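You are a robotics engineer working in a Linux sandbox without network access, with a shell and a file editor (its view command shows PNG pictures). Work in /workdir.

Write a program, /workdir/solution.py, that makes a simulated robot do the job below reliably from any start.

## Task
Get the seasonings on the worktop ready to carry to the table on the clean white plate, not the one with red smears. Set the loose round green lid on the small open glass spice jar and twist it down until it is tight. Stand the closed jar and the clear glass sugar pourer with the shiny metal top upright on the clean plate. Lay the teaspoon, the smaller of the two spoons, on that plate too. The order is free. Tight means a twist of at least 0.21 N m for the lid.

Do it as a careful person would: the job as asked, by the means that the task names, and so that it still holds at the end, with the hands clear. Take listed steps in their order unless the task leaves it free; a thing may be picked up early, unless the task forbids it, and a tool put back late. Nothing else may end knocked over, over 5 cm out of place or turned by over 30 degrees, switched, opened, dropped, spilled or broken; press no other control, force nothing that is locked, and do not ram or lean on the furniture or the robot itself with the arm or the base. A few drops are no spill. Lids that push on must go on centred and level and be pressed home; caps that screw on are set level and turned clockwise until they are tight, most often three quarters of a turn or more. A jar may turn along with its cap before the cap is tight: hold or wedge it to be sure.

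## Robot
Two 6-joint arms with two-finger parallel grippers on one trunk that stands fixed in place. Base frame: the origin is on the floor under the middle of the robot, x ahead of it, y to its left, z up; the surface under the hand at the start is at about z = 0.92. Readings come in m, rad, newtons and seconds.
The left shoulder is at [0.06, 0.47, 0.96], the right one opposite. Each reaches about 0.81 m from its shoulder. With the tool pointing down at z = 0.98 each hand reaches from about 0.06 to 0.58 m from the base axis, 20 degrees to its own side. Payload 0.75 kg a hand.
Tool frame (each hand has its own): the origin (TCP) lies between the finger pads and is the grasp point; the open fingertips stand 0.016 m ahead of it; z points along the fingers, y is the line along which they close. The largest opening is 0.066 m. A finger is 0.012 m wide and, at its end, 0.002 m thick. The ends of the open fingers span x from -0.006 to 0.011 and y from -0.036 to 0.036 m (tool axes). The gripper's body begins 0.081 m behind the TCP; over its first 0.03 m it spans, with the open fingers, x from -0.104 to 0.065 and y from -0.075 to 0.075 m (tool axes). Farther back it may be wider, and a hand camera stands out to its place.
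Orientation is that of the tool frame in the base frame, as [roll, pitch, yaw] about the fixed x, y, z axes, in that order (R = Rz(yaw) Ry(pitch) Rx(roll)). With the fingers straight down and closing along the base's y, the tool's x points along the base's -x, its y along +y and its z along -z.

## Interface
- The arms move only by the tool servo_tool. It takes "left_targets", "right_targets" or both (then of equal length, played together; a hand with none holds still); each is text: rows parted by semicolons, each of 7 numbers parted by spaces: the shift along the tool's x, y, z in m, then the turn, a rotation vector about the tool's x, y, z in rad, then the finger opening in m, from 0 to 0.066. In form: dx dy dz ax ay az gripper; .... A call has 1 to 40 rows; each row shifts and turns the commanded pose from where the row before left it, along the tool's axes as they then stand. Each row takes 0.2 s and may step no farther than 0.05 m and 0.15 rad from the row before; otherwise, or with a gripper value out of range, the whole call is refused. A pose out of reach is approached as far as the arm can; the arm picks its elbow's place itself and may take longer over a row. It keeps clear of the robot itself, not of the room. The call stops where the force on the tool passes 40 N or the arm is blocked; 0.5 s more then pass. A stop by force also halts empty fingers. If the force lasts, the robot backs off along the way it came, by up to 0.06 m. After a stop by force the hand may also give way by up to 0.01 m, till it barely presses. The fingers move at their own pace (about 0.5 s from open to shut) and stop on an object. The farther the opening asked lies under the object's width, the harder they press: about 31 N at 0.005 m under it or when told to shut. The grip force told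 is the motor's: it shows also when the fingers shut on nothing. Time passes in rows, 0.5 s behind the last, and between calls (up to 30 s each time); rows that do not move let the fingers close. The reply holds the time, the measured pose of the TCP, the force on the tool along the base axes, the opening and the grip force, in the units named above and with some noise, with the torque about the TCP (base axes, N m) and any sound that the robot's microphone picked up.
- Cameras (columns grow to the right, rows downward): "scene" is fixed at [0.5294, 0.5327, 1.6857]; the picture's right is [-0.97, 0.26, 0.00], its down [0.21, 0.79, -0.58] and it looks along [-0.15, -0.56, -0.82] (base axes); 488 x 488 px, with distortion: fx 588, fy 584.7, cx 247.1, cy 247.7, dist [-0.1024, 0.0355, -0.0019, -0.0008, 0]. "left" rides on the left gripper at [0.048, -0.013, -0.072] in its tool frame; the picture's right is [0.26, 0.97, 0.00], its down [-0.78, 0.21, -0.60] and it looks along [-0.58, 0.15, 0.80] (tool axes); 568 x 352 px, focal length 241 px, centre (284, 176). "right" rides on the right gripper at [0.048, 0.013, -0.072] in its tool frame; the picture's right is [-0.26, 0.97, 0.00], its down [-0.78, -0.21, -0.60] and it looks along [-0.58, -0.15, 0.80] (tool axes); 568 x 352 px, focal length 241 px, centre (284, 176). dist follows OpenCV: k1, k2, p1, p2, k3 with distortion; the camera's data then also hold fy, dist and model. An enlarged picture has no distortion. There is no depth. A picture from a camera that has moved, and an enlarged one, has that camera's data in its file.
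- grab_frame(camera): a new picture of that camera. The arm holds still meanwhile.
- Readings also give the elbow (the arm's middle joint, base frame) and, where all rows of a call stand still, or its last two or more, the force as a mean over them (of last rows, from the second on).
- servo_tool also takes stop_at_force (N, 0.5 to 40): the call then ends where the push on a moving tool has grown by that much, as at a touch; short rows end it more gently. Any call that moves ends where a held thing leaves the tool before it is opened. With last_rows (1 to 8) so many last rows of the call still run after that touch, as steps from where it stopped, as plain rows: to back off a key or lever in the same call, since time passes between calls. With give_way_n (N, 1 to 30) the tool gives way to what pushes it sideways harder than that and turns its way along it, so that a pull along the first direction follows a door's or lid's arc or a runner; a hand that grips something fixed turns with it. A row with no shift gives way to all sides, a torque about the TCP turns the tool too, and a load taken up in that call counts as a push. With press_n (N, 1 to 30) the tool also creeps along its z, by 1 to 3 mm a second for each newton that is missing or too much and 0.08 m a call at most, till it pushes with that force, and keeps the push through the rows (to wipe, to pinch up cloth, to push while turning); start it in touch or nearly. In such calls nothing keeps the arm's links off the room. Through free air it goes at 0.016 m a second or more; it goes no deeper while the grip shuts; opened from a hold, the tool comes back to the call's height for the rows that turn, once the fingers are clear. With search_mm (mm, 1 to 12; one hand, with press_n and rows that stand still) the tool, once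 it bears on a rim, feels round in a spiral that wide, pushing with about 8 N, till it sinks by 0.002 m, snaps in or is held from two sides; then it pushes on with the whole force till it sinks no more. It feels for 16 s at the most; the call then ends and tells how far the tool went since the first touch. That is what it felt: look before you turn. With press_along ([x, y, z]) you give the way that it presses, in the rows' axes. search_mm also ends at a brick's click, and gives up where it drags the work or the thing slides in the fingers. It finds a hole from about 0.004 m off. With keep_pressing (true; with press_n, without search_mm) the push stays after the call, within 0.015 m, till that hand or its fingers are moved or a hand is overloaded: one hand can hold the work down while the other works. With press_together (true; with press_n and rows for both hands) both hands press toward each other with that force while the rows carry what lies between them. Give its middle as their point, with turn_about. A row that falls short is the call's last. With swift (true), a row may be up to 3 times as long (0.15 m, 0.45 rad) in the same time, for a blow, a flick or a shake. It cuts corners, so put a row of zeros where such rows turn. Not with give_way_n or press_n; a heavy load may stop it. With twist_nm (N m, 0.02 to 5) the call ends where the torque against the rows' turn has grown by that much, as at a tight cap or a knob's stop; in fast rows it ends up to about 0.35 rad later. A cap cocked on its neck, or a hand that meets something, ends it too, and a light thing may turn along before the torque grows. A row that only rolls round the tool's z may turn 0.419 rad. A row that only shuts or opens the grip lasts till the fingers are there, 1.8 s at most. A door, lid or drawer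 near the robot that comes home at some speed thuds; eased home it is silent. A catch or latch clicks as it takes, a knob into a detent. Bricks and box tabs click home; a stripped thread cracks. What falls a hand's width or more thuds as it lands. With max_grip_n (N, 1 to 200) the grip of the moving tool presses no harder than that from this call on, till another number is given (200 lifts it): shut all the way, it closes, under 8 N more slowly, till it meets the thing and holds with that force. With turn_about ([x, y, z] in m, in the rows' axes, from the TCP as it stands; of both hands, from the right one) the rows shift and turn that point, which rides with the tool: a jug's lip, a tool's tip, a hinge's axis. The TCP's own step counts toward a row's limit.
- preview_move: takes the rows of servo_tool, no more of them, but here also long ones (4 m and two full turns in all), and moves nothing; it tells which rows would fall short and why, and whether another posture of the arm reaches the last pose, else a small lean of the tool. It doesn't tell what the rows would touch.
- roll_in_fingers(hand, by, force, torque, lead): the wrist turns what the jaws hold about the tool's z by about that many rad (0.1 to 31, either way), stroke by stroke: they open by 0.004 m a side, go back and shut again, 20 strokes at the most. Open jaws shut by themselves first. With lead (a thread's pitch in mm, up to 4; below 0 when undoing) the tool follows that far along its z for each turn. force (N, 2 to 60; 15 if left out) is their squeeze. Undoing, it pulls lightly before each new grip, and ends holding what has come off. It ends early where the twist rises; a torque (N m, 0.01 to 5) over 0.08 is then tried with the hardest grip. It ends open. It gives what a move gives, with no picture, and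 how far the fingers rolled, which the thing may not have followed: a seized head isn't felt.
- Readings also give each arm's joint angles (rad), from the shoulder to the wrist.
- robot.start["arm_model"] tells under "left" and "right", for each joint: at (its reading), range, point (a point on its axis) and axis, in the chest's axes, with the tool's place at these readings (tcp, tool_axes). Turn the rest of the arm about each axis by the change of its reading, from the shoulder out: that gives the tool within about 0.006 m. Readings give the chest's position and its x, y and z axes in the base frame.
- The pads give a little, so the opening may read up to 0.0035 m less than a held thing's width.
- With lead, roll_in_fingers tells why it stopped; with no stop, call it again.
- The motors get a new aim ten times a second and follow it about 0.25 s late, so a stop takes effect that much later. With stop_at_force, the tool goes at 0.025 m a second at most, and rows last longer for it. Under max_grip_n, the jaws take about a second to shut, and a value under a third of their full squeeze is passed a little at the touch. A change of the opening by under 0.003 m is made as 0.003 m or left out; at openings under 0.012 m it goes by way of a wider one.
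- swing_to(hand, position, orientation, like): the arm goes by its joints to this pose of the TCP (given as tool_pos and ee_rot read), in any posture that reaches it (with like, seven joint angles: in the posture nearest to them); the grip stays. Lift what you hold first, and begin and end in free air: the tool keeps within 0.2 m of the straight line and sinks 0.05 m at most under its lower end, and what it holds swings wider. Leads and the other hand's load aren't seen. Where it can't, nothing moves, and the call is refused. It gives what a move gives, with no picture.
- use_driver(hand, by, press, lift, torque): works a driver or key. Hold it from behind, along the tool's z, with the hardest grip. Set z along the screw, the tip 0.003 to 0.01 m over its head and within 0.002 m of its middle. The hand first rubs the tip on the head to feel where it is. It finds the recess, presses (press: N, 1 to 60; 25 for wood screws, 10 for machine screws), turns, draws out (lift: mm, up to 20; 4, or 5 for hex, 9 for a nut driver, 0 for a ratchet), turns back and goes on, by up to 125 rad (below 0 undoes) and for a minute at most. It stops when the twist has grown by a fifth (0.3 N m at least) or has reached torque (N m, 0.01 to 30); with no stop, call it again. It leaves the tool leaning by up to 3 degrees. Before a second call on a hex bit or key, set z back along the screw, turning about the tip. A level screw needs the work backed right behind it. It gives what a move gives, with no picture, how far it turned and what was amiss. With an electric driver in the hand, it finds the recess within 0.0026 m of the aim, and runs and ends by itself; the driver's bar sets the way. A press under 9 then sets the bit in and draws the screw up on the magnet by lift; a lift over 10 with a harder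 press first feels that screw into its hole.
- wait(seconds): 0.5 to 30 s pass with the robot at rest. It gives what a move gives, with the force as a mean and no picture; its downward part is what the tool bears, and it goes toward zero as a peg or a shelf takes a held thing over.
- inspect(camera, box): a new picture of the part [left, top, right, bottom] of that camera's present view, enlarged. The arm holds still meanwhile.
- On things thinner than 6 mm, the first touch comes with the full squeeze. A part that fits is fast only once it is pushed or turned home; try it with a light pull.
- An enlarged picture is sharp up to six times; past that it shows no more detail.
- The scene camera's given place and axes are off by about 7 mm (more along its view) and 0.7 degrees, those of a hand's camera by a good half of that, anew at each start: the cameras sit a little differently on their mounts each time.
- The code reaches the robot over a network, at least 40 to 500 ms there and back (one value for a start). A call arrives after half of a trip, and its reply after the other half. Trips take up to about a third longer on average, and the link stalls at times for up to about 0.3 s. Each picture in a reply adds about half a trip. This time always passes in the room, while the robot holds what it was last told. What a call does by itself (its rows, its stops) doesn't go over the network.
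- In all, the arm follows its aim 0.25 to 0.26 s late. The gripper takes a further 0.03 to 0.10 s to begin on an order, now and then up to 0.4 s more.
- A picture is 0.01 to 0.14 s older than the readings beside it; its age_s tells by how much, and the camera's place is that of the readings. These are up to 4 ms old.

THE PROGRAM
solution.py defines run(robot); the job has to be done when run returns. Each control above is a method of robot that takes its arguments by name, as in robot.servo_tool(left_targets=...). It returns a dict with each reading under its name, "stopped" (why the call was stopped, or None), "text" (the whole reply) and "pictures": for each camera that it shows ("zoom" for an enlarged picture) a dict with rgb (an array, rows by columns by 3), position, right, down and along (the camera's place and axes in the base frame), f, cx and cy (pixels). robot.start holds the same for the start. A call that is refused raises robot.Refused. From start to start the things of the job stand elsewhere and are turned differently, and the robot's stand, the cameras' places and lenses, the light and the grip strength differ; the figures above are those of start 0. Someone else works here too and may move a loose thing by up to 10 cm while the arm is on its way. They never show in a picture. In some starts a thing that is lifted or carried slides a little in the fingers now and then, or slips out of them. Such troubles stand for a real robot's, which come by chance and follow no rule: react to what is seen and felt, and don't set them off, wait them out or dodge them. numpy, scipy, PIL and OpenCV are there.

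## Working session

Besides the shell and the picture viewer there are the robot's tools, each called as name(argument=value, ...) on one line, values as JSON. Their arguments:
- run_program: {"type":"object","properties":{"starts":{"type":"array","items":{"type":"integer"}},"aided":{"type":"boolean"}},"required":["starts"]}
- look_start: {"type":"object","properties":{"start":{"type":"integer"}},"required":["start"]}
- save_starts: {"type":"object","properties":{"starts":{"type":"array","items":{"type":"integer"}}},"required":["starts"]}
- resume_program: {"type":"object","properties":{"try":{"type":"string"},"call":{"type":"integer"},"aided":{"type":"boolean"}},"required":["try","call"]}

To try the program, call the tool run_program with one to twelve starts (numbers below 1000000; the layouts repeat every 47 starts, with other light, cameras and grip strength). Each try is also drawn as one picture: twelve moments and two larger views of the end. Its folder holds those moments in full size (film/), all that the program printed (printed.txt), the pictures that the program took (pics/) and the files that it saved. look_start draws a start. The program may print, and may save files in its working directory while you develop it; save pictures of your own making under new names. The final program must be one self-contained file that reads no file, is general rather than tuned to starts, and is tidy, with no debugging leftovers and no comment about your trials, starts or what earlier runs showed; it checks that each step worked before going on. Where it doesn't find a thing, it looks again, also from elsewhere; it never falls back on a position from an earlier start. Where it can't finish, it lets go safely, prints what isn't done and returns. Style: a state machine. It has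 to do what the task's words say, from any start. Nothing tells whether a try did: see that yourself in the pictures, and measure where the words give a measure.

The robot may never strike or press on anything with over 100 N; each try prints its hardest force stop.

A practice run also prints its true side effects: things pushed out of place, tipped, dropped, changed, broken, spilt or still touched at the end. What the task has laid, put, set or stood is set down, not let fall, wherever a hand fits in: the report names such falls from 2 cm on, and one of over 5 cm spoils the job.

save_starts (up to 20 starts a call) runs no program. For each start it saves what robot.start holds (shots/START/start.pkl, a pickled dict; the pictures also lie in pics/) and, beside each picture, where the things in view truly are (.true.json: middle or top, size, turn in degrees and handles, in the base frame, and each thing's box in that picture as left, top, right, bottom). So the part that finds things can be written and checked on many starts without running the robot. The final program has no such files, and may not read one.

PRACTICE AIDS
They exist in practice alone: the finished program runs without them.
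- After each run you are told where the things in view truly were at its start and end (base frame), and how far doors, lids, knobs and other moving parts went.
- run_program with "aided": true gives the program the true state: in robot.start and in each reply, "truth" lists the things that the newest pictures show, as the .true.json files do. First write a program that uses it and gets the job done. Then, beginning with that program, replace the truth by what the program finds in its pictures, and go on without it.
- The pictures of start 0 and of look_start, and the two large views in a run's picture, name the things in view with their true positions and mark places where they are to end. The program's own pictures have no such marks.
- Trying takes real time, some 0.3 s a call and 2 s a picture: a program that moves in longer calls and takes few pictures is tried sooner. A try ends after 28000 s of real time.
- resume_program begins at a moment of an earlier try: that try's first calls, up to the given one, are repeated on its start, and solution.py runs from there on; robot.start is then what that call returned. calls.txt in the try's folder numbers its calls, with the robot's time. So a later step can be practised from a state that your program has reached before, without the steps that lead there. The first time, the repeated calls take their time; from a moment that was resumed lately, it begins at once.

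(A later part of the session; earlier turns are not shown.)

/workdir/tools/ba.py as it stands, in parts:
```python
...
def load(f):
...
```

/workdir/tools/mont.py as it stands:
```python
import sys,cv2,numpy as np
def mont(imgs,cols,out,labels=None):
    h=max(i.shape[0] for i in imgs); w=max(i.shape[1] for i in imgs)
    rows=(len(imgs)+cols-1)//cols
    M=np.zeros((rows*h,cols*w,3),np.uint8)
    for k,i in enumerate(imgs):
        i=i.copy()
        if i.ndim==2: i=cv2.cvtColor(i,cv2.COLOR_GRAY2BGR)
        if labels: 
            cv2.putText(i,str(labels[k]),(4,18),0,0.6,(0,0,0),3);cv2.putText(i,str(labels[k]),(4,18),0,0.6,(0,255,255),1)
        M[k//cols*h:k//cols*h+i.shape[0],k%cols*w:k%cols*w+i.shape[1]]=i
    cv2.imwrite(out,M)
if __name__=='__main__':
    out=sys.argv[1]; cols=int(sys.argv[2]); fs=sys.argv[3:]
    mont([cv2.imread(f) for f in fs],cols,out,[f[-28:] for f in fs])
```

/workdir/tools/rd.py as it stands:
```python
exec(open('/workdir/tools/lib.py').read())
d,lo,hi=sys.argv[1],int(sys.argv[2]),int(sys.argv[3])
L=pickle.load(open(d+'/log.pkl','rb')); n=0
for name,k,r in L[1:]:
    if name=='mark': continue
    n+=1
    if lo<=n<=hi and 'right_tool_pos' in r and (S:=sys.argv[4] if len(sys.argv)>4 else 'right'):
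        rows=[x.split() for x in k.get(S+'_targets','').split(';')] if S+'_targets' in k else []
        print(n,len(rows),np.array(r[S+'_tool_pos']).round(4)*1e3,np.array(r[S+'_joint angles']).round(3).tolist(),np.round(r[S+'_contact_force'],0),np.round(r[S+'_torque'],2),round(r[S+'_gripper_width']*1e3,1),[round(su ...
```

run_program(starts=[2,4,7,8,12], aided=true)

```text
start 2: the program ran to its end; ended at 418 s after 264 calls; force stops 0; side effects: none; picture: runs/015_start2/film.png
truly, at the start (base frame, m): teaspoon middle [0.348, -0.104, 0.927], turned -61.0 degrees; side plate middle [0.394, 0.251, 0.93], turned -174.0 degrees; spice jar middle [0.473, -0.087, 0.97], turned -174.0 degrees; sugar pourer middle [0.422, 0.07, 0.987], turned -93.0 degrees; lid middle [0.43, -0.15, 0.929], turned -90.0 degrees; dishwasher tablet middle [0.547, -0.142, 0.931], turned -86.0 degrees; dishwasher tablet middle [0.546, -0.183, 0.931], turned -96.0 degrees; mug middle [0.598, 0.275, 0.967], turned 155.0 degrees; coffee tin lid middle [0.605, -0.045, 0.988], turned -90.0 degrees; tablet dish middle [0.565, -0.18, 0.934], turned -90.0 degrees; tumbler middle [0.555, 0.395, 0.966], turned -90.0 degrees; dishwasher tablet middle [0.585, -0.16, 0.931], turned -82.0 degrees; ground coffee tin middle [0.605, -0.045, 0.955], turned -90.0 degrees; dishwasher tablet middle [0.582, -0.212, 0.931], turned -102.0 degrees; kitchen scale tare button middle [0.699, 0.18, 0.939], slid to -0.0 (shut 0.0, open 0.002); left hot plate heat dial middle [0.643, -0.29, 0.963], turned to 210.0 degrees (shut 210.0, open 0.0)
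truly, at the end (base frame, m): teaspoon middle [0.35, 0.242, 0.937], turned 102.0 degrees; side plate middle [0.394, 0.251, 0.93], turned -174.0 degrees; spice jar middle [0.395, 0.289, 0.976], turned -105.0 degrees; sugar pourer middle [0.41, 0.226, 0.994], turned -82.0 degrees; lid middle [0.395, 0.289, 1.021], turned 37.0 degrees
truly, parts that move: kitchen scale tare button slides from 0 (shut) to 2 (open) mm: -0 at the start, -0 to -0 on the way, -0 at the end; left hot plate heat dial turns from 210 (shut) to 0 (open) degrees: 210 at the start, 210 to 210 on the way, 210 at the end; kettle switch turns from 0 (shut) to 14 (open) degrees: 0 at the start, 0 to 0 on the way, 0 at the end; top drawer slides from 0 (shut) to 585 (open) mm: 0 at the start, 0 to 0 on the way, 0 at the end; kettle lid turns from 0 (shut) to 82 (open) degrees: -0 at the start, -0 to -0 on the way, -0 at the end; right hot plate heat dial turns from 210 (shut) to 0 (open) degrees: 210 at the start, 210 to 210 on the way, 210 at the end; store cupboard drawer slides from 0 (shut) to 585 (open) mm: 0 at the start, 0 to 0 on the way, 0 at the end; second drawer slides from 0 (shut) to 585 (open) mm: 0 at the start, 0 to 0 on the way, 0 at the end

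start 4: the program ran to its end; ended at 567 s after 319 calls; force stops 0; side effects: none; picture: runs/015_start4/film.png
truly, at the start (base frame, m): teaspoon middle [0.39, -0.197, 0.927], turned -8.0 degrees; side plate middle [0.352, 0.153, 0.93], turned 95.0 degrees; spice jar middle [0.517, -0.233, 0.97], turned -145.0 degrees; sugar pourer middle [0.439, -0.088, 0.987], turned 64.0 degrees; spoon middle [0.35, 0.45, 0.929], turned -90.0 degrees; mug middle [0.565, 0.385, 0.967], turned -55.0 degrees; worn scouring pad middle [0.572, 0.515, 0.926]; lid middle [0.43, -0.35, 0.929], turned -90.0 degrees; espresso cup middle [0.605, 0.29, 0.948], turned -140.0 degrees; coffee tin lid middle [0.605, -0.245, 0.988], turned -90.0 degrees; dishwasher tablet middle [0.547, -0.342, 0.931], turned -86.0 degrees; tumbler middle [0.555, 0.195, 0.966], turned -90.0 degrees; ground coffee tin middle [0.605, -0.245, 0.955], turned -90.0 degrees; dishwasher tablet middle [0.546, -0.383, 0.931], turned -96.0 degrees; tablet dish middle [0.565, -0.38, 0.934], turned -90.0 degrees; dishwasher tablet middle [0.585, -0.36, 0.931], turned -82.0 degrees
truly, at the end (base frame, m): teaspoon middle [0.316, 0.142, 0.935], turned 100.0 degrees; side plate middle [0.352, 0.153, 0.93], turned 95.0 degrees; spice jar middle [0.36, 0.186, 0.976], turned -61.0 degrees; sugar pourer middle [0.362, 0.122, 0.994], turned 76.0 degrees; lid middle [0.36, 0.186, 1.021], turned 9.0 degrees; spoon middle [0.35, 0.45, 0.929], turned -90.0 degrees
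truly, parts that move: kettle switch turns from 0 (shut) to 14 (open) degrees: 0 at the start, 0 to 0 on the way, 0 at the end; kitchen scale tare button slides from 0 (shut) to 2 (open) mm: -0 at the start, -0 to -0 on the way, -0 at the end; kettle lid turns from 0 (shut) to 82 (open) degrees: -0 at the start, -0 to -0 on the way, -0 at the end; left hot plate heat dial turns from 210 (shut) to 0 (open) degrees: 210 at the start, 210 to 210 on the way, 210 at the end; top drawer slides from 0 (shut) to 585 (open) mm: 0 at the start, 0 to 0 on the way, 0 at the end; store cupboard drawer slides from 0 (shut) to 585 (open) mm: 0 at the start, 0 to 0 on the way, 0 at the end
In lay_spoon: the right arm was stopped: stopped in row 16 (right hand): the held thing left the tool; the commanded pose is now the measured one.

start 7: the program ran to its end; ended at 489 s after 277 calls; force stops 0; side effects: none; picture: runs/015_start7/film.png
truly, at the start (base frame, m): teaspoon middle [0.489, -0.018, 0.927], turned -172.0 degrees; side plate middle [0.446, 0.161, 0.93], turned -179.0 degrees; spice jar middle [0.456, -0.128, 0.97], turned 23.0 degrees; sugar pourer middle [0.573, -0.119, 0.987], turned 7.0 degrees; lid middle [0.53, -0.25, 0.929], turned -90.0 degrees
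truly, at the end (base frame, m): teaspoon middle [0.4, 0.152, 0.938], turned 100.0 degrees; side plate middle [0.446, 0.161, 0.93], turned -179.0 degrees; spice jar middle [0.447, 0.196, 0.976], turned 39.0 degrees; sugar pourer middle [0.454, 0.133, 0.994], turned 30.0 degrees; lid middle [0.447, 0.196, 1.021], turned -14.0 degrees
truly, parts that move: kitchen scale tare button slides from 0 (shut) to 2 (open) mm: -0 at the start, -0 to -0 on the way, -0 at the end; kettle switch turns from 0 (shut) to 14 (open) degrees: 0 at the start, 0 to 0 on the way, 0 at the end; top drawer slides from 0 (shut) to 585 (open) mm: 0 at the start, 0 to 0 on the way, 0 at the end; kettle lid turns from 0 (shut) to 82 (open) degrees: -0 at the start, -0 to -0 on the way, -0 at the end; left hot plate heat dial turns from 210 (shut) to 0 (open) degrees: 210 at the start, 210 to 210 on the way, 210 at the end; second drawer slides from 0 (shut) to 585 (open) mm: 0 at the start, 0 to 0 on the way, 0 at the end; store cupboard drawer slides from 0 (shut) to 585 (open) mm: 0 at the start, 0 to 0 on the way, 0 at the end

start 8: the program ran to its end; ended at 377 s after 273 calls; force stops 0; side effects: teaspoon was let fall 2 cm into its place; picture: runs/015_start8/film.png
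truly, at the start (base frame, m): teaspoon middle [0.492, -0.03, 0.927], turned -168.0 degrees; side plate middle [0.428, 0.214, 0.93], turned 169.0 degrees; spice jar middle [0.472, -0.119, 0.97], turned 180.0 degrees; sugar pourer middle [0.64, 0.084, 0.987], turned 107.0 degrees; lid middle [0.48, -0.2, 0.929], turned -90.0 degrees; dishwasher tablet middle [0.597, -0.192, 0.931], turned -86.0 degrees; dishwasher tablet middle [0.596, -0.233, 0.931], turned -96.0 degrees; coffee tin lid middle [0.655, -0.095, 0.988], turned -90.0 degrees; tablet dish middle [0.615, -0.23, 0.934], turned -90.0 degrees; ground coffee tin middle [0.655, -0.095, 0.955], turned -90.0 degrees; dishwasher tablet middle [0.635, -0.21, 0.931], turned -82.0 degrees; dishwasher tablet middle [0.632, -0.262, 0.931], turned -102.0 degrees
truly, at the end (base frame, m): teaspoon middle [0.4, 0.207, 0.935], turned 89.0 degrees; side plate middle [0.428, 0.214, 0.93], turned 169.0 degrees; spice jar middle [0.453, 0.251, 0.976], turned -145.0 degrees; sugar pourer middle [0.446, 0.187, 0.994], turned 103.0 degrees; lid middle [0.453, 0.251, 1.021], turned -5.0 degrees
truly, parts that move: kitchen scale tare button slides from 0 (shut) to 2 (open) mm: -0 at the start, -0 to -0 on the way, -0 at the end; top drawer slides from 0 (shut) to 585 (open) mm: 0 at the start, 0 to 0 on the way, 0 at the end; kettle switch turns from 0 (shut) to 14 (open) degrees: 0 at the start, 0 to 0 on the way, 0 at the end; kettle lid turns from 0 (shut) to 82 (open) degrees: -0 at the start, -0 to -0 on the way, -0 at the end; left hot plate heat dial turns from 210 (shut) to 0 (open) degrees: 210 at the start, 210 to 210 on the way, 210 at the end
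In lay_spoon: the spoon isn't in the fingers as it should be.

start 12: the program ran to its end; ended at 540 s after 342 calls; force stops 8, the hardest at 40 N; side effects: teaspoon was let fall 3 cm into its place; picture: runs/015_start12/film.png
truly, at the start (base frame, m): teaspoon middle [0.478, -0.087, 0.927], turned -82.0 degrees; side plate middle [0.46, 0.15, 0.93], turned -90.0 degrees; spice jar middle [0.549, -0.175, 0.97], turned -66.0 degrees; sugar pourer middle [0.569, -0.034, 0.987], turned -31.0 degrees; lid middle [0.48, -0.25, 0.929], turned -90.0 degrees; dishwasher tablet middle [0.597, -0.242, 0.931], turned -86.0 degrees; coffee tin lid middle [0.655, -0.145, 0.988], turned -90.0 degrees; dishwasher tablet middle [0.596, -0.283, 0.931], turned -96.0 degrees; mug middle [0.648, 0.175, 0.967], turned 155.0 degrees; tumbler middle [0.605, 0.295, 0.966], turned -90.0 degrees; ground coffee tin middle [0.655, -0.145, 0.955], turned -90.0 degrees; tablet dish middle [0.615, -0.28, 0.934], turned -90.0 degrees; dishwasher tablet middle [0.635, -0.26, 0.931], turned -82.0 degrees
truly, at the end (base frame, m): teaspoon middle [0.416, 0.146, 0.937], turned -91.0 degrees; side plate middle [0.457, 0.154, 0.93], turned -91.0 degrees; spice jar middle [0.459, 0.193, 0.976], turned 12.0 degrees; sugar pourer middle [0.574, -0.024, 0.987], turned -27.0 degrees; lid middle [0.459, 0.193, 1.021], turned 47.0 degrees
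truly, parts that move: kitchen scale tare button slides from 0 (shut) to 2 (open) mm: -0 at the start, -0 to -0 on the way, -0 at the end; kettle switch turns from 0 (shut) to 14 (open) degrees: 0 at the start, 0 to 0 on the way, 0 at the end; kettle lid turns from 0 (shut) to 82 (open) degrees: -0 at the start, -0 to -0 on the way, -0 at the end; top drawer slides from 0 (shut) to 585 (open) mm: 0 at the start, 0 to 0 on the way, 0 at the end; left hot plate heat dial turns from 210 (shut) to 0 (open) degrees: 210 at the start, 210 to 210 on the way, 210 at the end
In lay_spoon: the spoon isn't in the fingers as it should be.
In stand_pourer: the right arm was stopped: stopped in row 5 (right hand): the force on the tool passed its limit at 40 N (the readings are from after the stop); the commanded pose is now the measured one.
In recover: the right arm was stopped: stopped in row 7 (right hand): the force on the tool passed its limit at 40 N (the readings are from after the stop); the commanded pose is now the measured one.
In recover: the right arm was stopped: stopped in row 6 (right hand): the force on the tool passed its limit at 40 N (the readings are from after the stop); the commanded pose is now the measured one.
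In recover: the right arm was stopped: stopped in row 8 (right hand): the force on the tool passed its limit at 40 N (the readings are from after the stop); the commanded pose is now the measured one.
In recover: the right arm was stopped: stopped in row 8 (right hand): the force on the tool passed its limit at 40 N (the readings are from after the stop); the commanded pose is now the measured one.
In stand_pourer: the right arm was stopped: stopped in row 4 (right hand): the force on the tool passed its limit at 40 N (the readings are from after the stop); the commanded pose is now the measured one.
In recover: the right arm was stopped: stopped in row 7 (right hand): the force on the tool passed its limit at 40 N (the readings are from after the stop); the commanded pose is now the measured one.
In recover: the right arm was stopped: stopped in row 7 (right hand): the force on the tool passed its limit at 40 N (the readings are from after the stop); the commanded pose is now the measured one.
Not done: the sugar pourer on the plate.
```

```bash
cd /workdir; python3 tools/tr.py runs/015_start12 46 110 | grep -v 'state ' | cut -c1-170; echo ...; python3 tools/tr.py runs/015_start12 270 345 | cut -c1-150| head -50
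```

```text
     rv: pla 0.79 [2. 1.], jar 0.65 [1. 2.], pou 0.74 [2. 2.], lid 0.94 [2. 1.], spo 0.90 [2. 1.]
46 82s surveyed ok=True
46 82s plan spoon cost=5.0 None goal=None None
46 82s plan spoon cost=5.0 None goal=None None
46 82s plan spoon cost=6.166 left goal=[416. 142. -79.] p0.75
     rv: spo -0.00/4.5
54 122s moved spoon score=-0.0 new=0.711 shift=[28.6 78.1 10. ]
59 130s again spoon score=0.616 shift=[0.7 0.6 0. ] err=[1.8 0.7] z7 tilt 13
59 130s plan spoon cost=4.267 left goal=[416. 142. -79.] p0.52
70 145s at grasp spoon miss=[-0.  -1.3  0.2 -0.7 -0.3  0.1] err=[1.8 0.7]
71 147s shut spoon width=4.8 miss=[ 0.1 -1.1 -0.5 -0.5 -0.4  0. ]
72 152s carried spoon width=1.9 miss=[ 0.2 -0.4  2.5  0.1 -0.4  0.1]
82 162s again plate score=0.729 shift=[-2.1  3.9  0. ] err=[ 0.8 -0.2] z10 tilt 0
85 162s again jar score=0.699 shift=[1.1 0.7 0. ] err=[0.4 0.7] z50 tilt 0
88 162s again pourer score=0.745 shift=[1.7 1.6 0. ] err=[2.  1.8] z67 tilt 0
91 162s again lid score=0.944 shift=[ 0.7 -0.3  0. ] err=[ 0.7 -0.5] z9 tilt 0
94 162s again spoon score=0.571 shift=[   3.8    3.9 4752. ] err=[-0.3  1.1] z17 tilt 24
94 162s plan jar cost=2.305 right goal=[ 429. -125.   43.] p0.75
104 181s at grasp jar miss=[ 0.9  0.6  0.3  0.  -0.1  0.7] err=[0.4 0.7]
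105 183s shut jar width=41.9 miss=[ 1.   0.4  0.3  0.  -0.1  0.6]
106 187s carried jar width=41.9 miss=[ 0.8 -0.8  0.7 -0.1 -0.1 -0.2]
...
     rv: jar 0.29/2.0
278 444s at grasp pourer miss=[-0.9  0.8 -0.3  0.2  0.1 -0. ] err=[3.9 3.3]
279 446s shut pourer width=25.3 miss=[-0.4  0.3  0.2  0.2  0.3 -0. ]
280 451s carried pourer width=24.8 miss=[ 1.7 -0.3  0.2  0.   0.  -0.2]
284 servo_tool >> stops so far: 1, the hardest at 40 N | stopped in row 5 (right hand): the force on the tool passed its limit at 40 N (the readings a
     rv: jar 0.34/1.2
284 453s state recover
285 servo_tool >> stops so far: 2, the hardest at 40 N | stopped in row 7 (right hand): the force on the tool passed its limit at 40 N (the readings a
285 455s state recover
286 servo_tool >> stops so far: 3, the hardest at 40 N | stopped in row 6 (right hand): the force on the tool passed its limit at 40 N (the readings a
286 457s state recover
287 servo_tool >> stops so far: 4, the hardest at 40 N | stopped in row 8 (right hand): the force on the tool passed its limit at 40 N (the readings a
287 459s state recover
288 servo_tool >> stops so far: 5, the hardest at 40 N | stopped in row 8 (right hand): the force on the tool passed its limit at 40 N (the readings a
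288 462s state recover
289 servo_tool >> stops so far: 5, the hardest at 40 N
290 servo_tool >> stops so far: 5, the hardest at 40 N
291 servo_tool >> stops so far: 5, the hardest at 40 N
292 servo_tool >> stops so far: 5, the hardest at 40 N
293 servo_tool >> stops so far: 5, the hardest at 40 N
293 472s down pourer width=24.8 miss=[-0.1  1.9  1.7  1.3 -0.4  0.3]
294 servo_tool >> stops so far: 5, the hardest at 40 N
295 servo_tool >> stops so far: 5, the hardest at 40 N
295 476s placed pourer goal=[573. -31.  41.] z67 tilt 0
296 swing_to >> stops so far: 5, the hardest at 40 N
297 servo_tool >> stops so far: 5, the hardest at 40 N
298 servo_tool >> stops so far: 5, the hardest at 40 N
298 483s state look_again
301 483s again plate score=0.641 shift=[-0.6  0.4  0. ] err=[2.1 1.7] z10 tilt 0
304 483s again jar score=0.748 shift=[-0.2  0.1  0. ] err=[-0.5 -3.3] z56 tilt 0
307 483s again pourer score=0.677 shift=[2.9 5.2 0. ] err=[3.8 4.5] z67 tilt 0
310 483s again spoon score=0.63 shift=[-0.4 -1.9 -6. ] err=[1.2 0.6] z17 tilt 24
310 483s state stand_pourer
310 483s plan pourer cost=3.97 right goal=[475. 129.  55.] p1.10
311 servo_tool >> stops so far: 5, the hardest at 40 N
315 servo_tool >> stops so far: 5, the hardest at 40 N
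319 servo_tool >> stops so far: 5, the hardest at 40 N
320 servo_tool >> stops so far: 5, the hardest at 40 N
321 servo_tool >> stops so far: 5, the hardest at 40 N
322 servo_tool >> stops so far: 5, the hardest at 40 N
323 servo_tool >> stops so far: 5, the hardest at 40 N
324 servo_tool >> stops so far: 5, the hardest at 40 N
     rv: jar 0.26/1.9, jar 0.29/2.0
324 505s at grasp pourer miss=[ 0.   0.4  0.9 -0.4  0.4  0. ] err=[3.8 4.5]
325 servo_tool >> stops so far: 5, the hardest at 40 N
325 506s shut pourer width=24.8 miss=[ 0.4  0.   2.  -0.2  0.4  0.1]
326 servo_tool >> stops so far: 5, the hardest at 40 N
326 511s carried pourer width=24.8 miss=[ 0.7 -0.3 -1.5 -0.1  0.2 -0.1]
330 servo_tool >> stops so far: 6, the hardest at 40 N | stopped in row 4 (right hand): the force on the tool passed its limit at 40 N (the readings a
330 514s state recover
```

View /workdir/runs/015_start12/film.png

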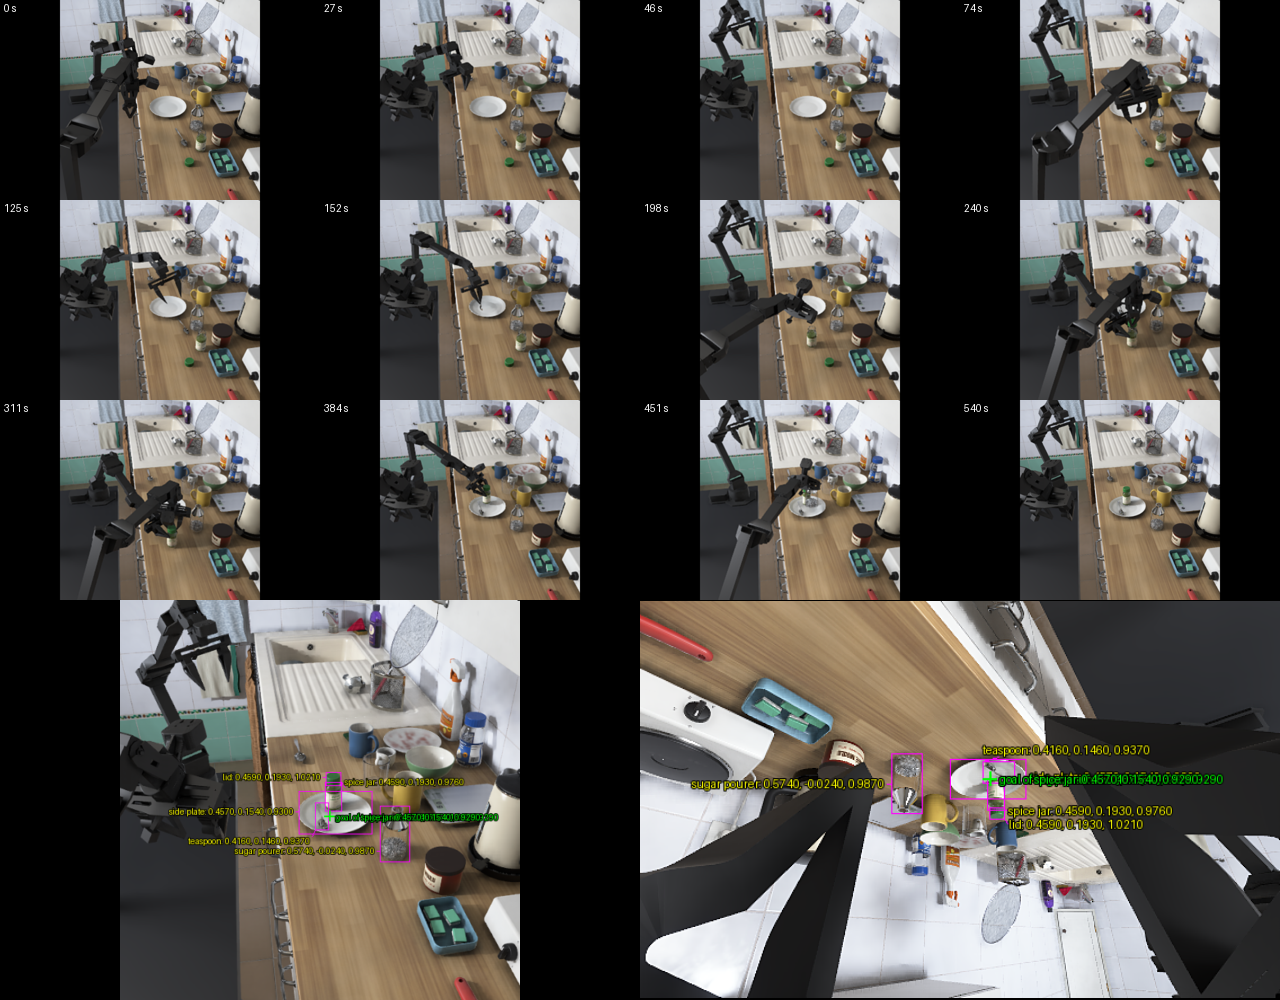

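```bash
cd /workdir && python3 tools/rd.py runs/015_start12 274 296 right | cut -c1-170; python3 tools/tr.py runs/015_start12 284 284 | head -1;  for s in 8 4; do python3 tools/tr.py runs/015_start$s 46 100 | grep -v 'state ' | cut -c1-170 | head -14; done
```

```text
274 11 [ 568.6  -31.9 1059.2] [0.712, 0.501, 0.0, 1.222, -0.017, 0.314, -0.019] [-16. -15.  -5.] [ 0.3  -0.27  0.  ] 55.8 [10.9, 0.6, 50.5]
275 2 [ 569.4  -31.  1059.6] [0.712, 0.503, 0.0, 1.222, -0.012, 0.305, -0.019] [3. 2. 6.] [-0.36  0.25 -0.03] 55.8 [4.9, 2.2, 1.7]
276 2 [ 568.7  -31.9 1055.3] [0.712, 0.503, 0.0, 1.229, -0.017, 0.309, -0.014] [-2. -2.  2.] [ 0.29 -0.23  0.04] 55.8 [2.8, 0.6, -0.0]
277 2 [ 567.3  -30.7 1055.5] [0.717, 0.504, 0.0, 1.227, -0.04, 0.312, 0.007] [-14. -13.  -5.] [ 0.17 -0.15  0.01] 55.8 [-6.5, 0.6, -1.5]
278 2 [ 567.8  -30.1 1058.1] [0.717, 0.504, 0.0, 1.222, -0.028, 0.314, 0.0] [-15. -11.  -5.] [ 0.1  -0.18  0.02] 55.8 [-3.0, -2.3, -0.6]
279 2 [ 568.3  -30.6 1058.6] [0.716, 0.504, 0.0, 1.216, -0.021, 0.318, -0.005] [-15. -12.  -1.] [ 0.24 -0.33 -0.01] 25.3 [0.0, 0.0, 0.0]
280 24 [ 473.5  127.1 1097.2] [0.969, 0.778, 0.0, 0.606, -0.024, 0.654, -0.007] [4. 4. 4.] [-0.38  0.2  -0.05] 24.8 [-64.6, 177.4, 24.3]
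284 6 [ 472.   128.2 1086.6] [0.972, 0.771, 0.0, 0.653, -0.026, 0.621, -0.01] [-18. -28. -12.] [ 0.34 -0.2   0.02] 24.8 [-4.4, -0.2, -9.6]
285 24 [ 474.9  123.8 1089.7] [0.965, 0.759, 0.0, 0.665, -0.023, 0.62, -0.009] [-18. -28. -12.] [ 0.34 -0.2   0.03] 24.8 [5.9, -177.1, -69.3]
286 23 [ 472.2  120.2 1106.2] [0.963, 0.724, 0.0, 0.689, -0.017, 0.6, -0.01] [-18. -28. -13.] [ 0.34 -0.16  0.01] 24.8 [7.2, -172.1, -66.0]
287 24 [ 473.9  118.2 1112.7] [0.962, 0.719, 0.0, 0.681, -0.023, 0.607, -0.01] [-18. -26. -13.] [ 0.26 -0.21  0.01] 24.8 [20.1, -171.7, -54.7]
288 24 [ 475.6  118.2 1108.2] [0.958, 0.726, 0.0, 0.682, -0.017, 0.606, -0.016] [-19. -28. -13.] [ 0.32 -0.18  0.03] 24.8 [25.8, -169.0, -51.4]
289 22 [ 567.3  -30.5 1086.4] [0.714, 0.48, 0.0, 1.189, 0.005, 0.335, -0.019] [21. 18.  2.] [-0.33  0.27  0.02] 24.8 [22.5, -167.9, -54.0]
290 6 [ 566.6  -30.7 1080.5] [0.716, 0.48, 0.0, 1.204, -0.007, 0.323, -0.007] [2. 1. 4.] [-0.25  0.4  -0.01] 24.8 [32.7, 0.9, 20.1]
291 2 [ 569.2  -32.1 1064.8] [0.712, 0.501, 0.0, 1.204, -0.023, 0.335, -0.017] [-14. -13.  -5.] [ 0.32 -0.29  0.04] 24.8 [9.3, -1.3, 6.6]
292 2 [ 569.1  -31.  1064.6] [0.712, 0.503, 0.0, 1.197, -0.012, 0.342, -0.016] [-16. -14.  -7.] [ 0.18 -0.34  0.04] 24.8 [-1.8, 3.0, -0.5]
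293 5 [ 568.6  -28.9 1060.1] [0.714, 0.504, 0.0, 1.225, 0.012, 0.288, -0.033] [4. 3. 4.] [-0.35  0.31  0.02] 24.8 [7.5, 1.1, 3.8]
294 2 [ 569.1  -28.6 1061. ] [0.714, 0.504, 0.0, 1.227, 0.012, 0.281, -0.031] [3. 1. 4.] [-0.28  0.36 -0.04] 55.7 [0.0, 0.0, 0.0]
295 9 [ 535.7  -54.7 1110.7] [0.717, 0.316, 0.0, 1.384, -0.002, 0.269, 0.0] [16. 14.  2.] [ 0.24 -0.33 -0.01] 55.7 [-43.1, 0.1, -71.5]
296 0 [ 535.5  -54.3 1106.8] [0.717, 0.319, 0.0, 1.384, 0.002, 0.274, 0.0] [1. 2. 7.] [-0.34  0.31 -0.01] 55.7 [0.0, 0.0, 0.0]
284 servo_tool >> stops so far: 1, the hardest at 40 N | stopped in row 5 (right hand): the force on the tool passed its limit at 40 N (the readings are from after the stop); the commanded pose is now the measured one
     rv: pla 0.82 [4. 2.], jar 0.54 [4. 3.], pou 0.61 [5. 2.], lid 0.94 [6. 2.], spo 0.80 [6. 2.]
46 77s surveyed ok=True
46 77s plan spoon cost=5.0 None goal=None None
46 77s plan spoon cost=5.0 None goal=None None
46 77s plan spoon cost=6.67 left goal=[386. 207. 101.] p0.58
57 121s at grasp spoon miss=[-0.3 -0.6  1.  -0.1 -0.2 -0.3] err=[ 1.2 -0.2]
58 123s shut spoon width=5.1 miss=[-0.4  1.3 -1.7  0.8  0.3 -0. ]
59 130s carried spoon width=2.0 miss=[-0.4  1.4  1.4  0.2 -0.4  0. ]
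69 138s again plate score=0.772 shift=[0.1 0.  0. ] err=[-0.6  0. ] z10 tilt 0
72 138s again jar score=0.545 shift=[ 0.4 -0.3  0. ] err=[-0.   0.3] z50 tilt 0
75 138s again pourer score=0.673 shift=[-0.5  0.   0. ] err=[-0.5  0. ] z67 tilt 0
78 138s again lid score=0.888 shift=[0.7 0.  0. ] err=[ 1.8 -0.1] z9 tilt 0
81 138s again spoon score=0.579 shift=[  12.3   -0.3 1548. ] err=[-0.3 -3.2] z16 tilt 4
81 138s plan jar cost=1.204 right goal=[ 408. -100.   47.] p0.75
     rv: pla 0.88 [3. 2.], jar 0.63 [3. 3.], pou 0.67 [4. 3.], lid 0.91 [4. 2.], spo 0.77 [5. 2.]
46 94s surveyed ok=True
46 94s plan spoon cost=3.884 right goal=[309. 146. 101.] p0.70
55 142s at grasp spoon miss=[-0.5  0.3  0.1  0.3  0.3 -0.1] err=[ 0.7 -0.2]
56 143s shut spoon width=4.9 miss=[ 0.   0.3  0.1  0.4  0.1 -0.2]
57 servo_tool >> stopped in row 16 (right hand): the held thing left the tool; the commanded pose is now the measured one
68 160s again plate score=0.861 shift=[0.2 0.5 0. ] err=[-0.7  0.5] z10 tilt 0
71 160s again jar score=0.631 shift=[ 0.4 -0.2  0. ] err=[-0.8  0.4] z50 tilt 0
74 160s again pourer score=0.743 shift=[0.7 1.7 0. ] err=[0.8 1.9] z67 tilt 0
77 160s again lid score=0.945 shift=[-0.3  0.7  0. ] err=[-0.3  0.4] z9 tilt 0
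80 160s again spoon score=0.9 shift=[ 16.7 -16.  -10. ] err=[ 0.5 -0.2] z7 tilt 5
80 160s plan spoon cost=3.058 right goal=[309. 146. 101.] p0.70
90 188s at grasp spoon miss=[ 0.4 -0.7 -0.5  0.1  0.1  0.3] err=[ 0.5 -0.2]
91 190s shut spoon width=4.9 miss=[ 1.3  0.3 -0.   0.2 -0.   0.6]
```

```bash
cd /workdir && ls runs/015_start12/film runs/015_start8/film | tr '\n' ' '; python3 tools/rd.py runs/015_start12 70 76 left | cut -c1-170; python3 tools/rd.py runs/015_start8 57 62 left | cut -c1-170; cat > /tmp/p9.py <<'E'
exec(open('/workdir/tools/lib.py').read())
for d in sorted(glob.glob('runs/01[2345]_*')):
    if not os.path.exists(d+'/log.pkl'): continue
    L=pickle.load(open(d+'/log.pkl','rb')); o=[]
    for h in('left','right'):
        X=np.array([[r[h+'_joint angles'][3],np.linalg.norm(r[h+'_contact_force'])] for n,k,r in L[1:] if h+'_targets' in k and 'search_mm' not in k])
        bins=[(0,.75),(.75,.9),(.9,1.3),(1.3,3)]
        o.append(h[0]+' '+' '.join('%2.0f'%X[(X[:,0]>a)&(X[:,0]<b),1].max() if ((X[:,0]>a)&(X[:,0]<b)).any() else ' -' for a,b in bins)+' min q2 %.2f'%X[:,0].min())
    print(d[5:].ljust(12),' | '.join(o))
E
python3 /tmp/p9.py
```

```text
runs/015_start12/film: 00_0s.png 01_27s.png 02_46s.png 03_74s.png 04_125s.png 05_152s.png 06_198s.png 07_240s.png 08_311s.png 09_384s.png 10_451s.png 11_540s.png  runs/015_start8/film: 00_0s.png 01_23s.png 02_40s.png 03_61s.png 04_77s.png 05_130s.png 06_163s.png 07_192s.png 08_229s.png 09_269s.png 10_323s.png 11_377s.png 70 2 [507.4  -2.7 940.3] [0.75, 0.813, 0.0, 0.789, 0.234, 1.068, -0.794] [ 16. -12.  14.] [ 0.44  0.44 -0.16] 26.2 [5.6, -0.6, 4.4]
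71 2 [507.5  -2.5 939.6] [0.75, 0.813, 0.0, 0.789, 0.23, 1.068, -0.794] [-8.  8.  3.] [-0.09  0.04 -0.01] 4.8 [0.0, 0.0, 0.0]
72 25 [413.2 146.7 978.1] [0.649, 0.155, 0.0, 1.738, 0.309, 0.808, -0.951] [ 14. -11.   1.] [ 0.14  0.38 -0.13] 1.9 [110.9, -60.8, -138.1]
73 2 [413.3 147.2 978. ] [0.649, 0.155, 0.0, 1.738, 0.305, 0.81, -0.951] [-2.  1. -2.] [-0.25 -0.24  0.06] 21.9 [0.0, 0.0, 0.0]
74 9 [ 401.8  167.9 1031.1] [0.625, 0.042, 0.0, 1.703, 0.281, 0.955, -0.93] [-2.  0. -9.] [-0.27 -0.27  0.11] 21.9 [-9.4, 3.1, -60.6]
75 6 [ 400.4  170.3 1114.2] [0.623, 0.023, 0.0, 1.449, 0.241, 1.218, -0.853] [-1.  1. -8.] [-0.27 -0.21  0.05] 21.9 [-36.6, 12.3, -73.8]
76 16 [ 177.1  325.7 1266.8] [0.867, -0.593, 0.0, 1.412, 0.021, 1.881, -0.298] [ 4. -0. -4.] [-0.35 -0.18 -0.07] 65.7 [107.4, -147.5, -239.6]
57 2 [501.  -19.6 937.2] [0.935, 0.932, 0.0, 0.579, -0.347, 1.215, 1.319] [  8. -12.   8.] [-0.01  0.17  0.07] 25.4 [4.0, 5.9, 5.7]
58 2 [500.7 -17.7 934.6] [0.934, 0.946, 0.0, 0.557, -0.347, 1.241, 1.314] [-16.  20.  -2.] [-0.03 -0.11 -0.04] 5.1 [0.0, 0.0, 0.0]
59 33 [387.5 207.2 982.3] [0.403, 0.182, 0.0, 1.721, 0.637, 1.258, -1.07] [15. -8. -1.] [ 0.08 -0.27  0.17] 2.0 [121.8, 97.3, -177.6]
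60 2 [387.  207.4 982.2] [0.403, 0.18, 0.0, 1.723, 0.639, 1.26, -1.072] [13. -7.  0.] [ 0.05 -0.28  0.18] 21.8 [0.0, 0.0, 0.0]
61 9 [ 391.3  231.4 1033.8] [0.344, 0.124, 0.0, 1.62, 0.607, 1.426, -1.031] [ -2.  -0. -10.] [-0.12 -0.26  0.18] 21.8 [-9.0, -6.6, -60.3]
62 6 [ 389.3  235.2 1118.7] [0.34, 0.106, 0.0, 1.354, 0.595, 1.665, -0.885] [-17.   5. -11.] [-0.21 -0.26  0.14] 21.8 [-32.7, -22.2, -61.1]
012_start0   l 36 25 31 20 min q2 0.55 | r 34 34 23 19 min q2 0.59
012_start21  l 34 31 30 23 min q2 0.51 | r 36 32 31 19 min q2 0.50
012_start3   l 28 26 21 19 min q2 0.56 | r 37 31 22 21 min q2 0.52
012_start5   l 37 32 23 17 min q2 0.58 | r 36 24 31 20 min q2 0.58
013_start0   l 33 33 31 20 min q2 0.56 | r 35 35 32 19 min q2 0.60
013_start3   l 31 30 25 20 min q2 0.59 | r 39 31 26 19 min q2 0.52
013_start30  l 36 32 20 16 min q2 0.58 | r 36 33 22 17 min q2 0.59
013_start5   l 35 31 23 24 min q2 0.58 | r 39 36 32 26 min q2 0.55
014_start30  l 36 34 30 22 min q2 0.56 | r 33 31 26 18 min q2 0.59
014_start4   l 29 22 18 19 min q2 0.58 | r 36 34 27 17 min q2 0.39
015_start12  l 34 31 29 21 min q2 0.57 | r 37 33 29 22 min q2 0.59
015_start2   l 31 22 27 19 min q2 0.58 | r 32 28 29 17 min q2 0.56
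015_start4   l 28 27 26 18 min q2 0.58 | r 37 33 24 37 min q2 0.44
015_start7   l 35 31 20 22 min q2 0.49 | r 35 37 24 18 min q2 0.45
015_start8   l 35 35 31 21 min q2 0.56 | r 30 34 30 16 min q2 0.59
```

```bash
cd /workdir && python3 - <<'E'
import cv2,numpy as np
a=cv2.imread('runs/015_start12/film/05_152s.png'); b=cv2.imread('runs/015_start8/film/05_130s.png'); print(a.shape)
h,w=a.shape[:2]
c=lambda i:cv2.resize(i[int(h*.35):int(h*.68),int(w*.35):int(w*.75)],None,fx=4,fy=4,interpolation=cv2.INTER_CUBIC)
cv2.imwrite('/tmp/a.png',np.hstack([c(a),c(b)]))
E
```

```text
(400, 640, 3)
```

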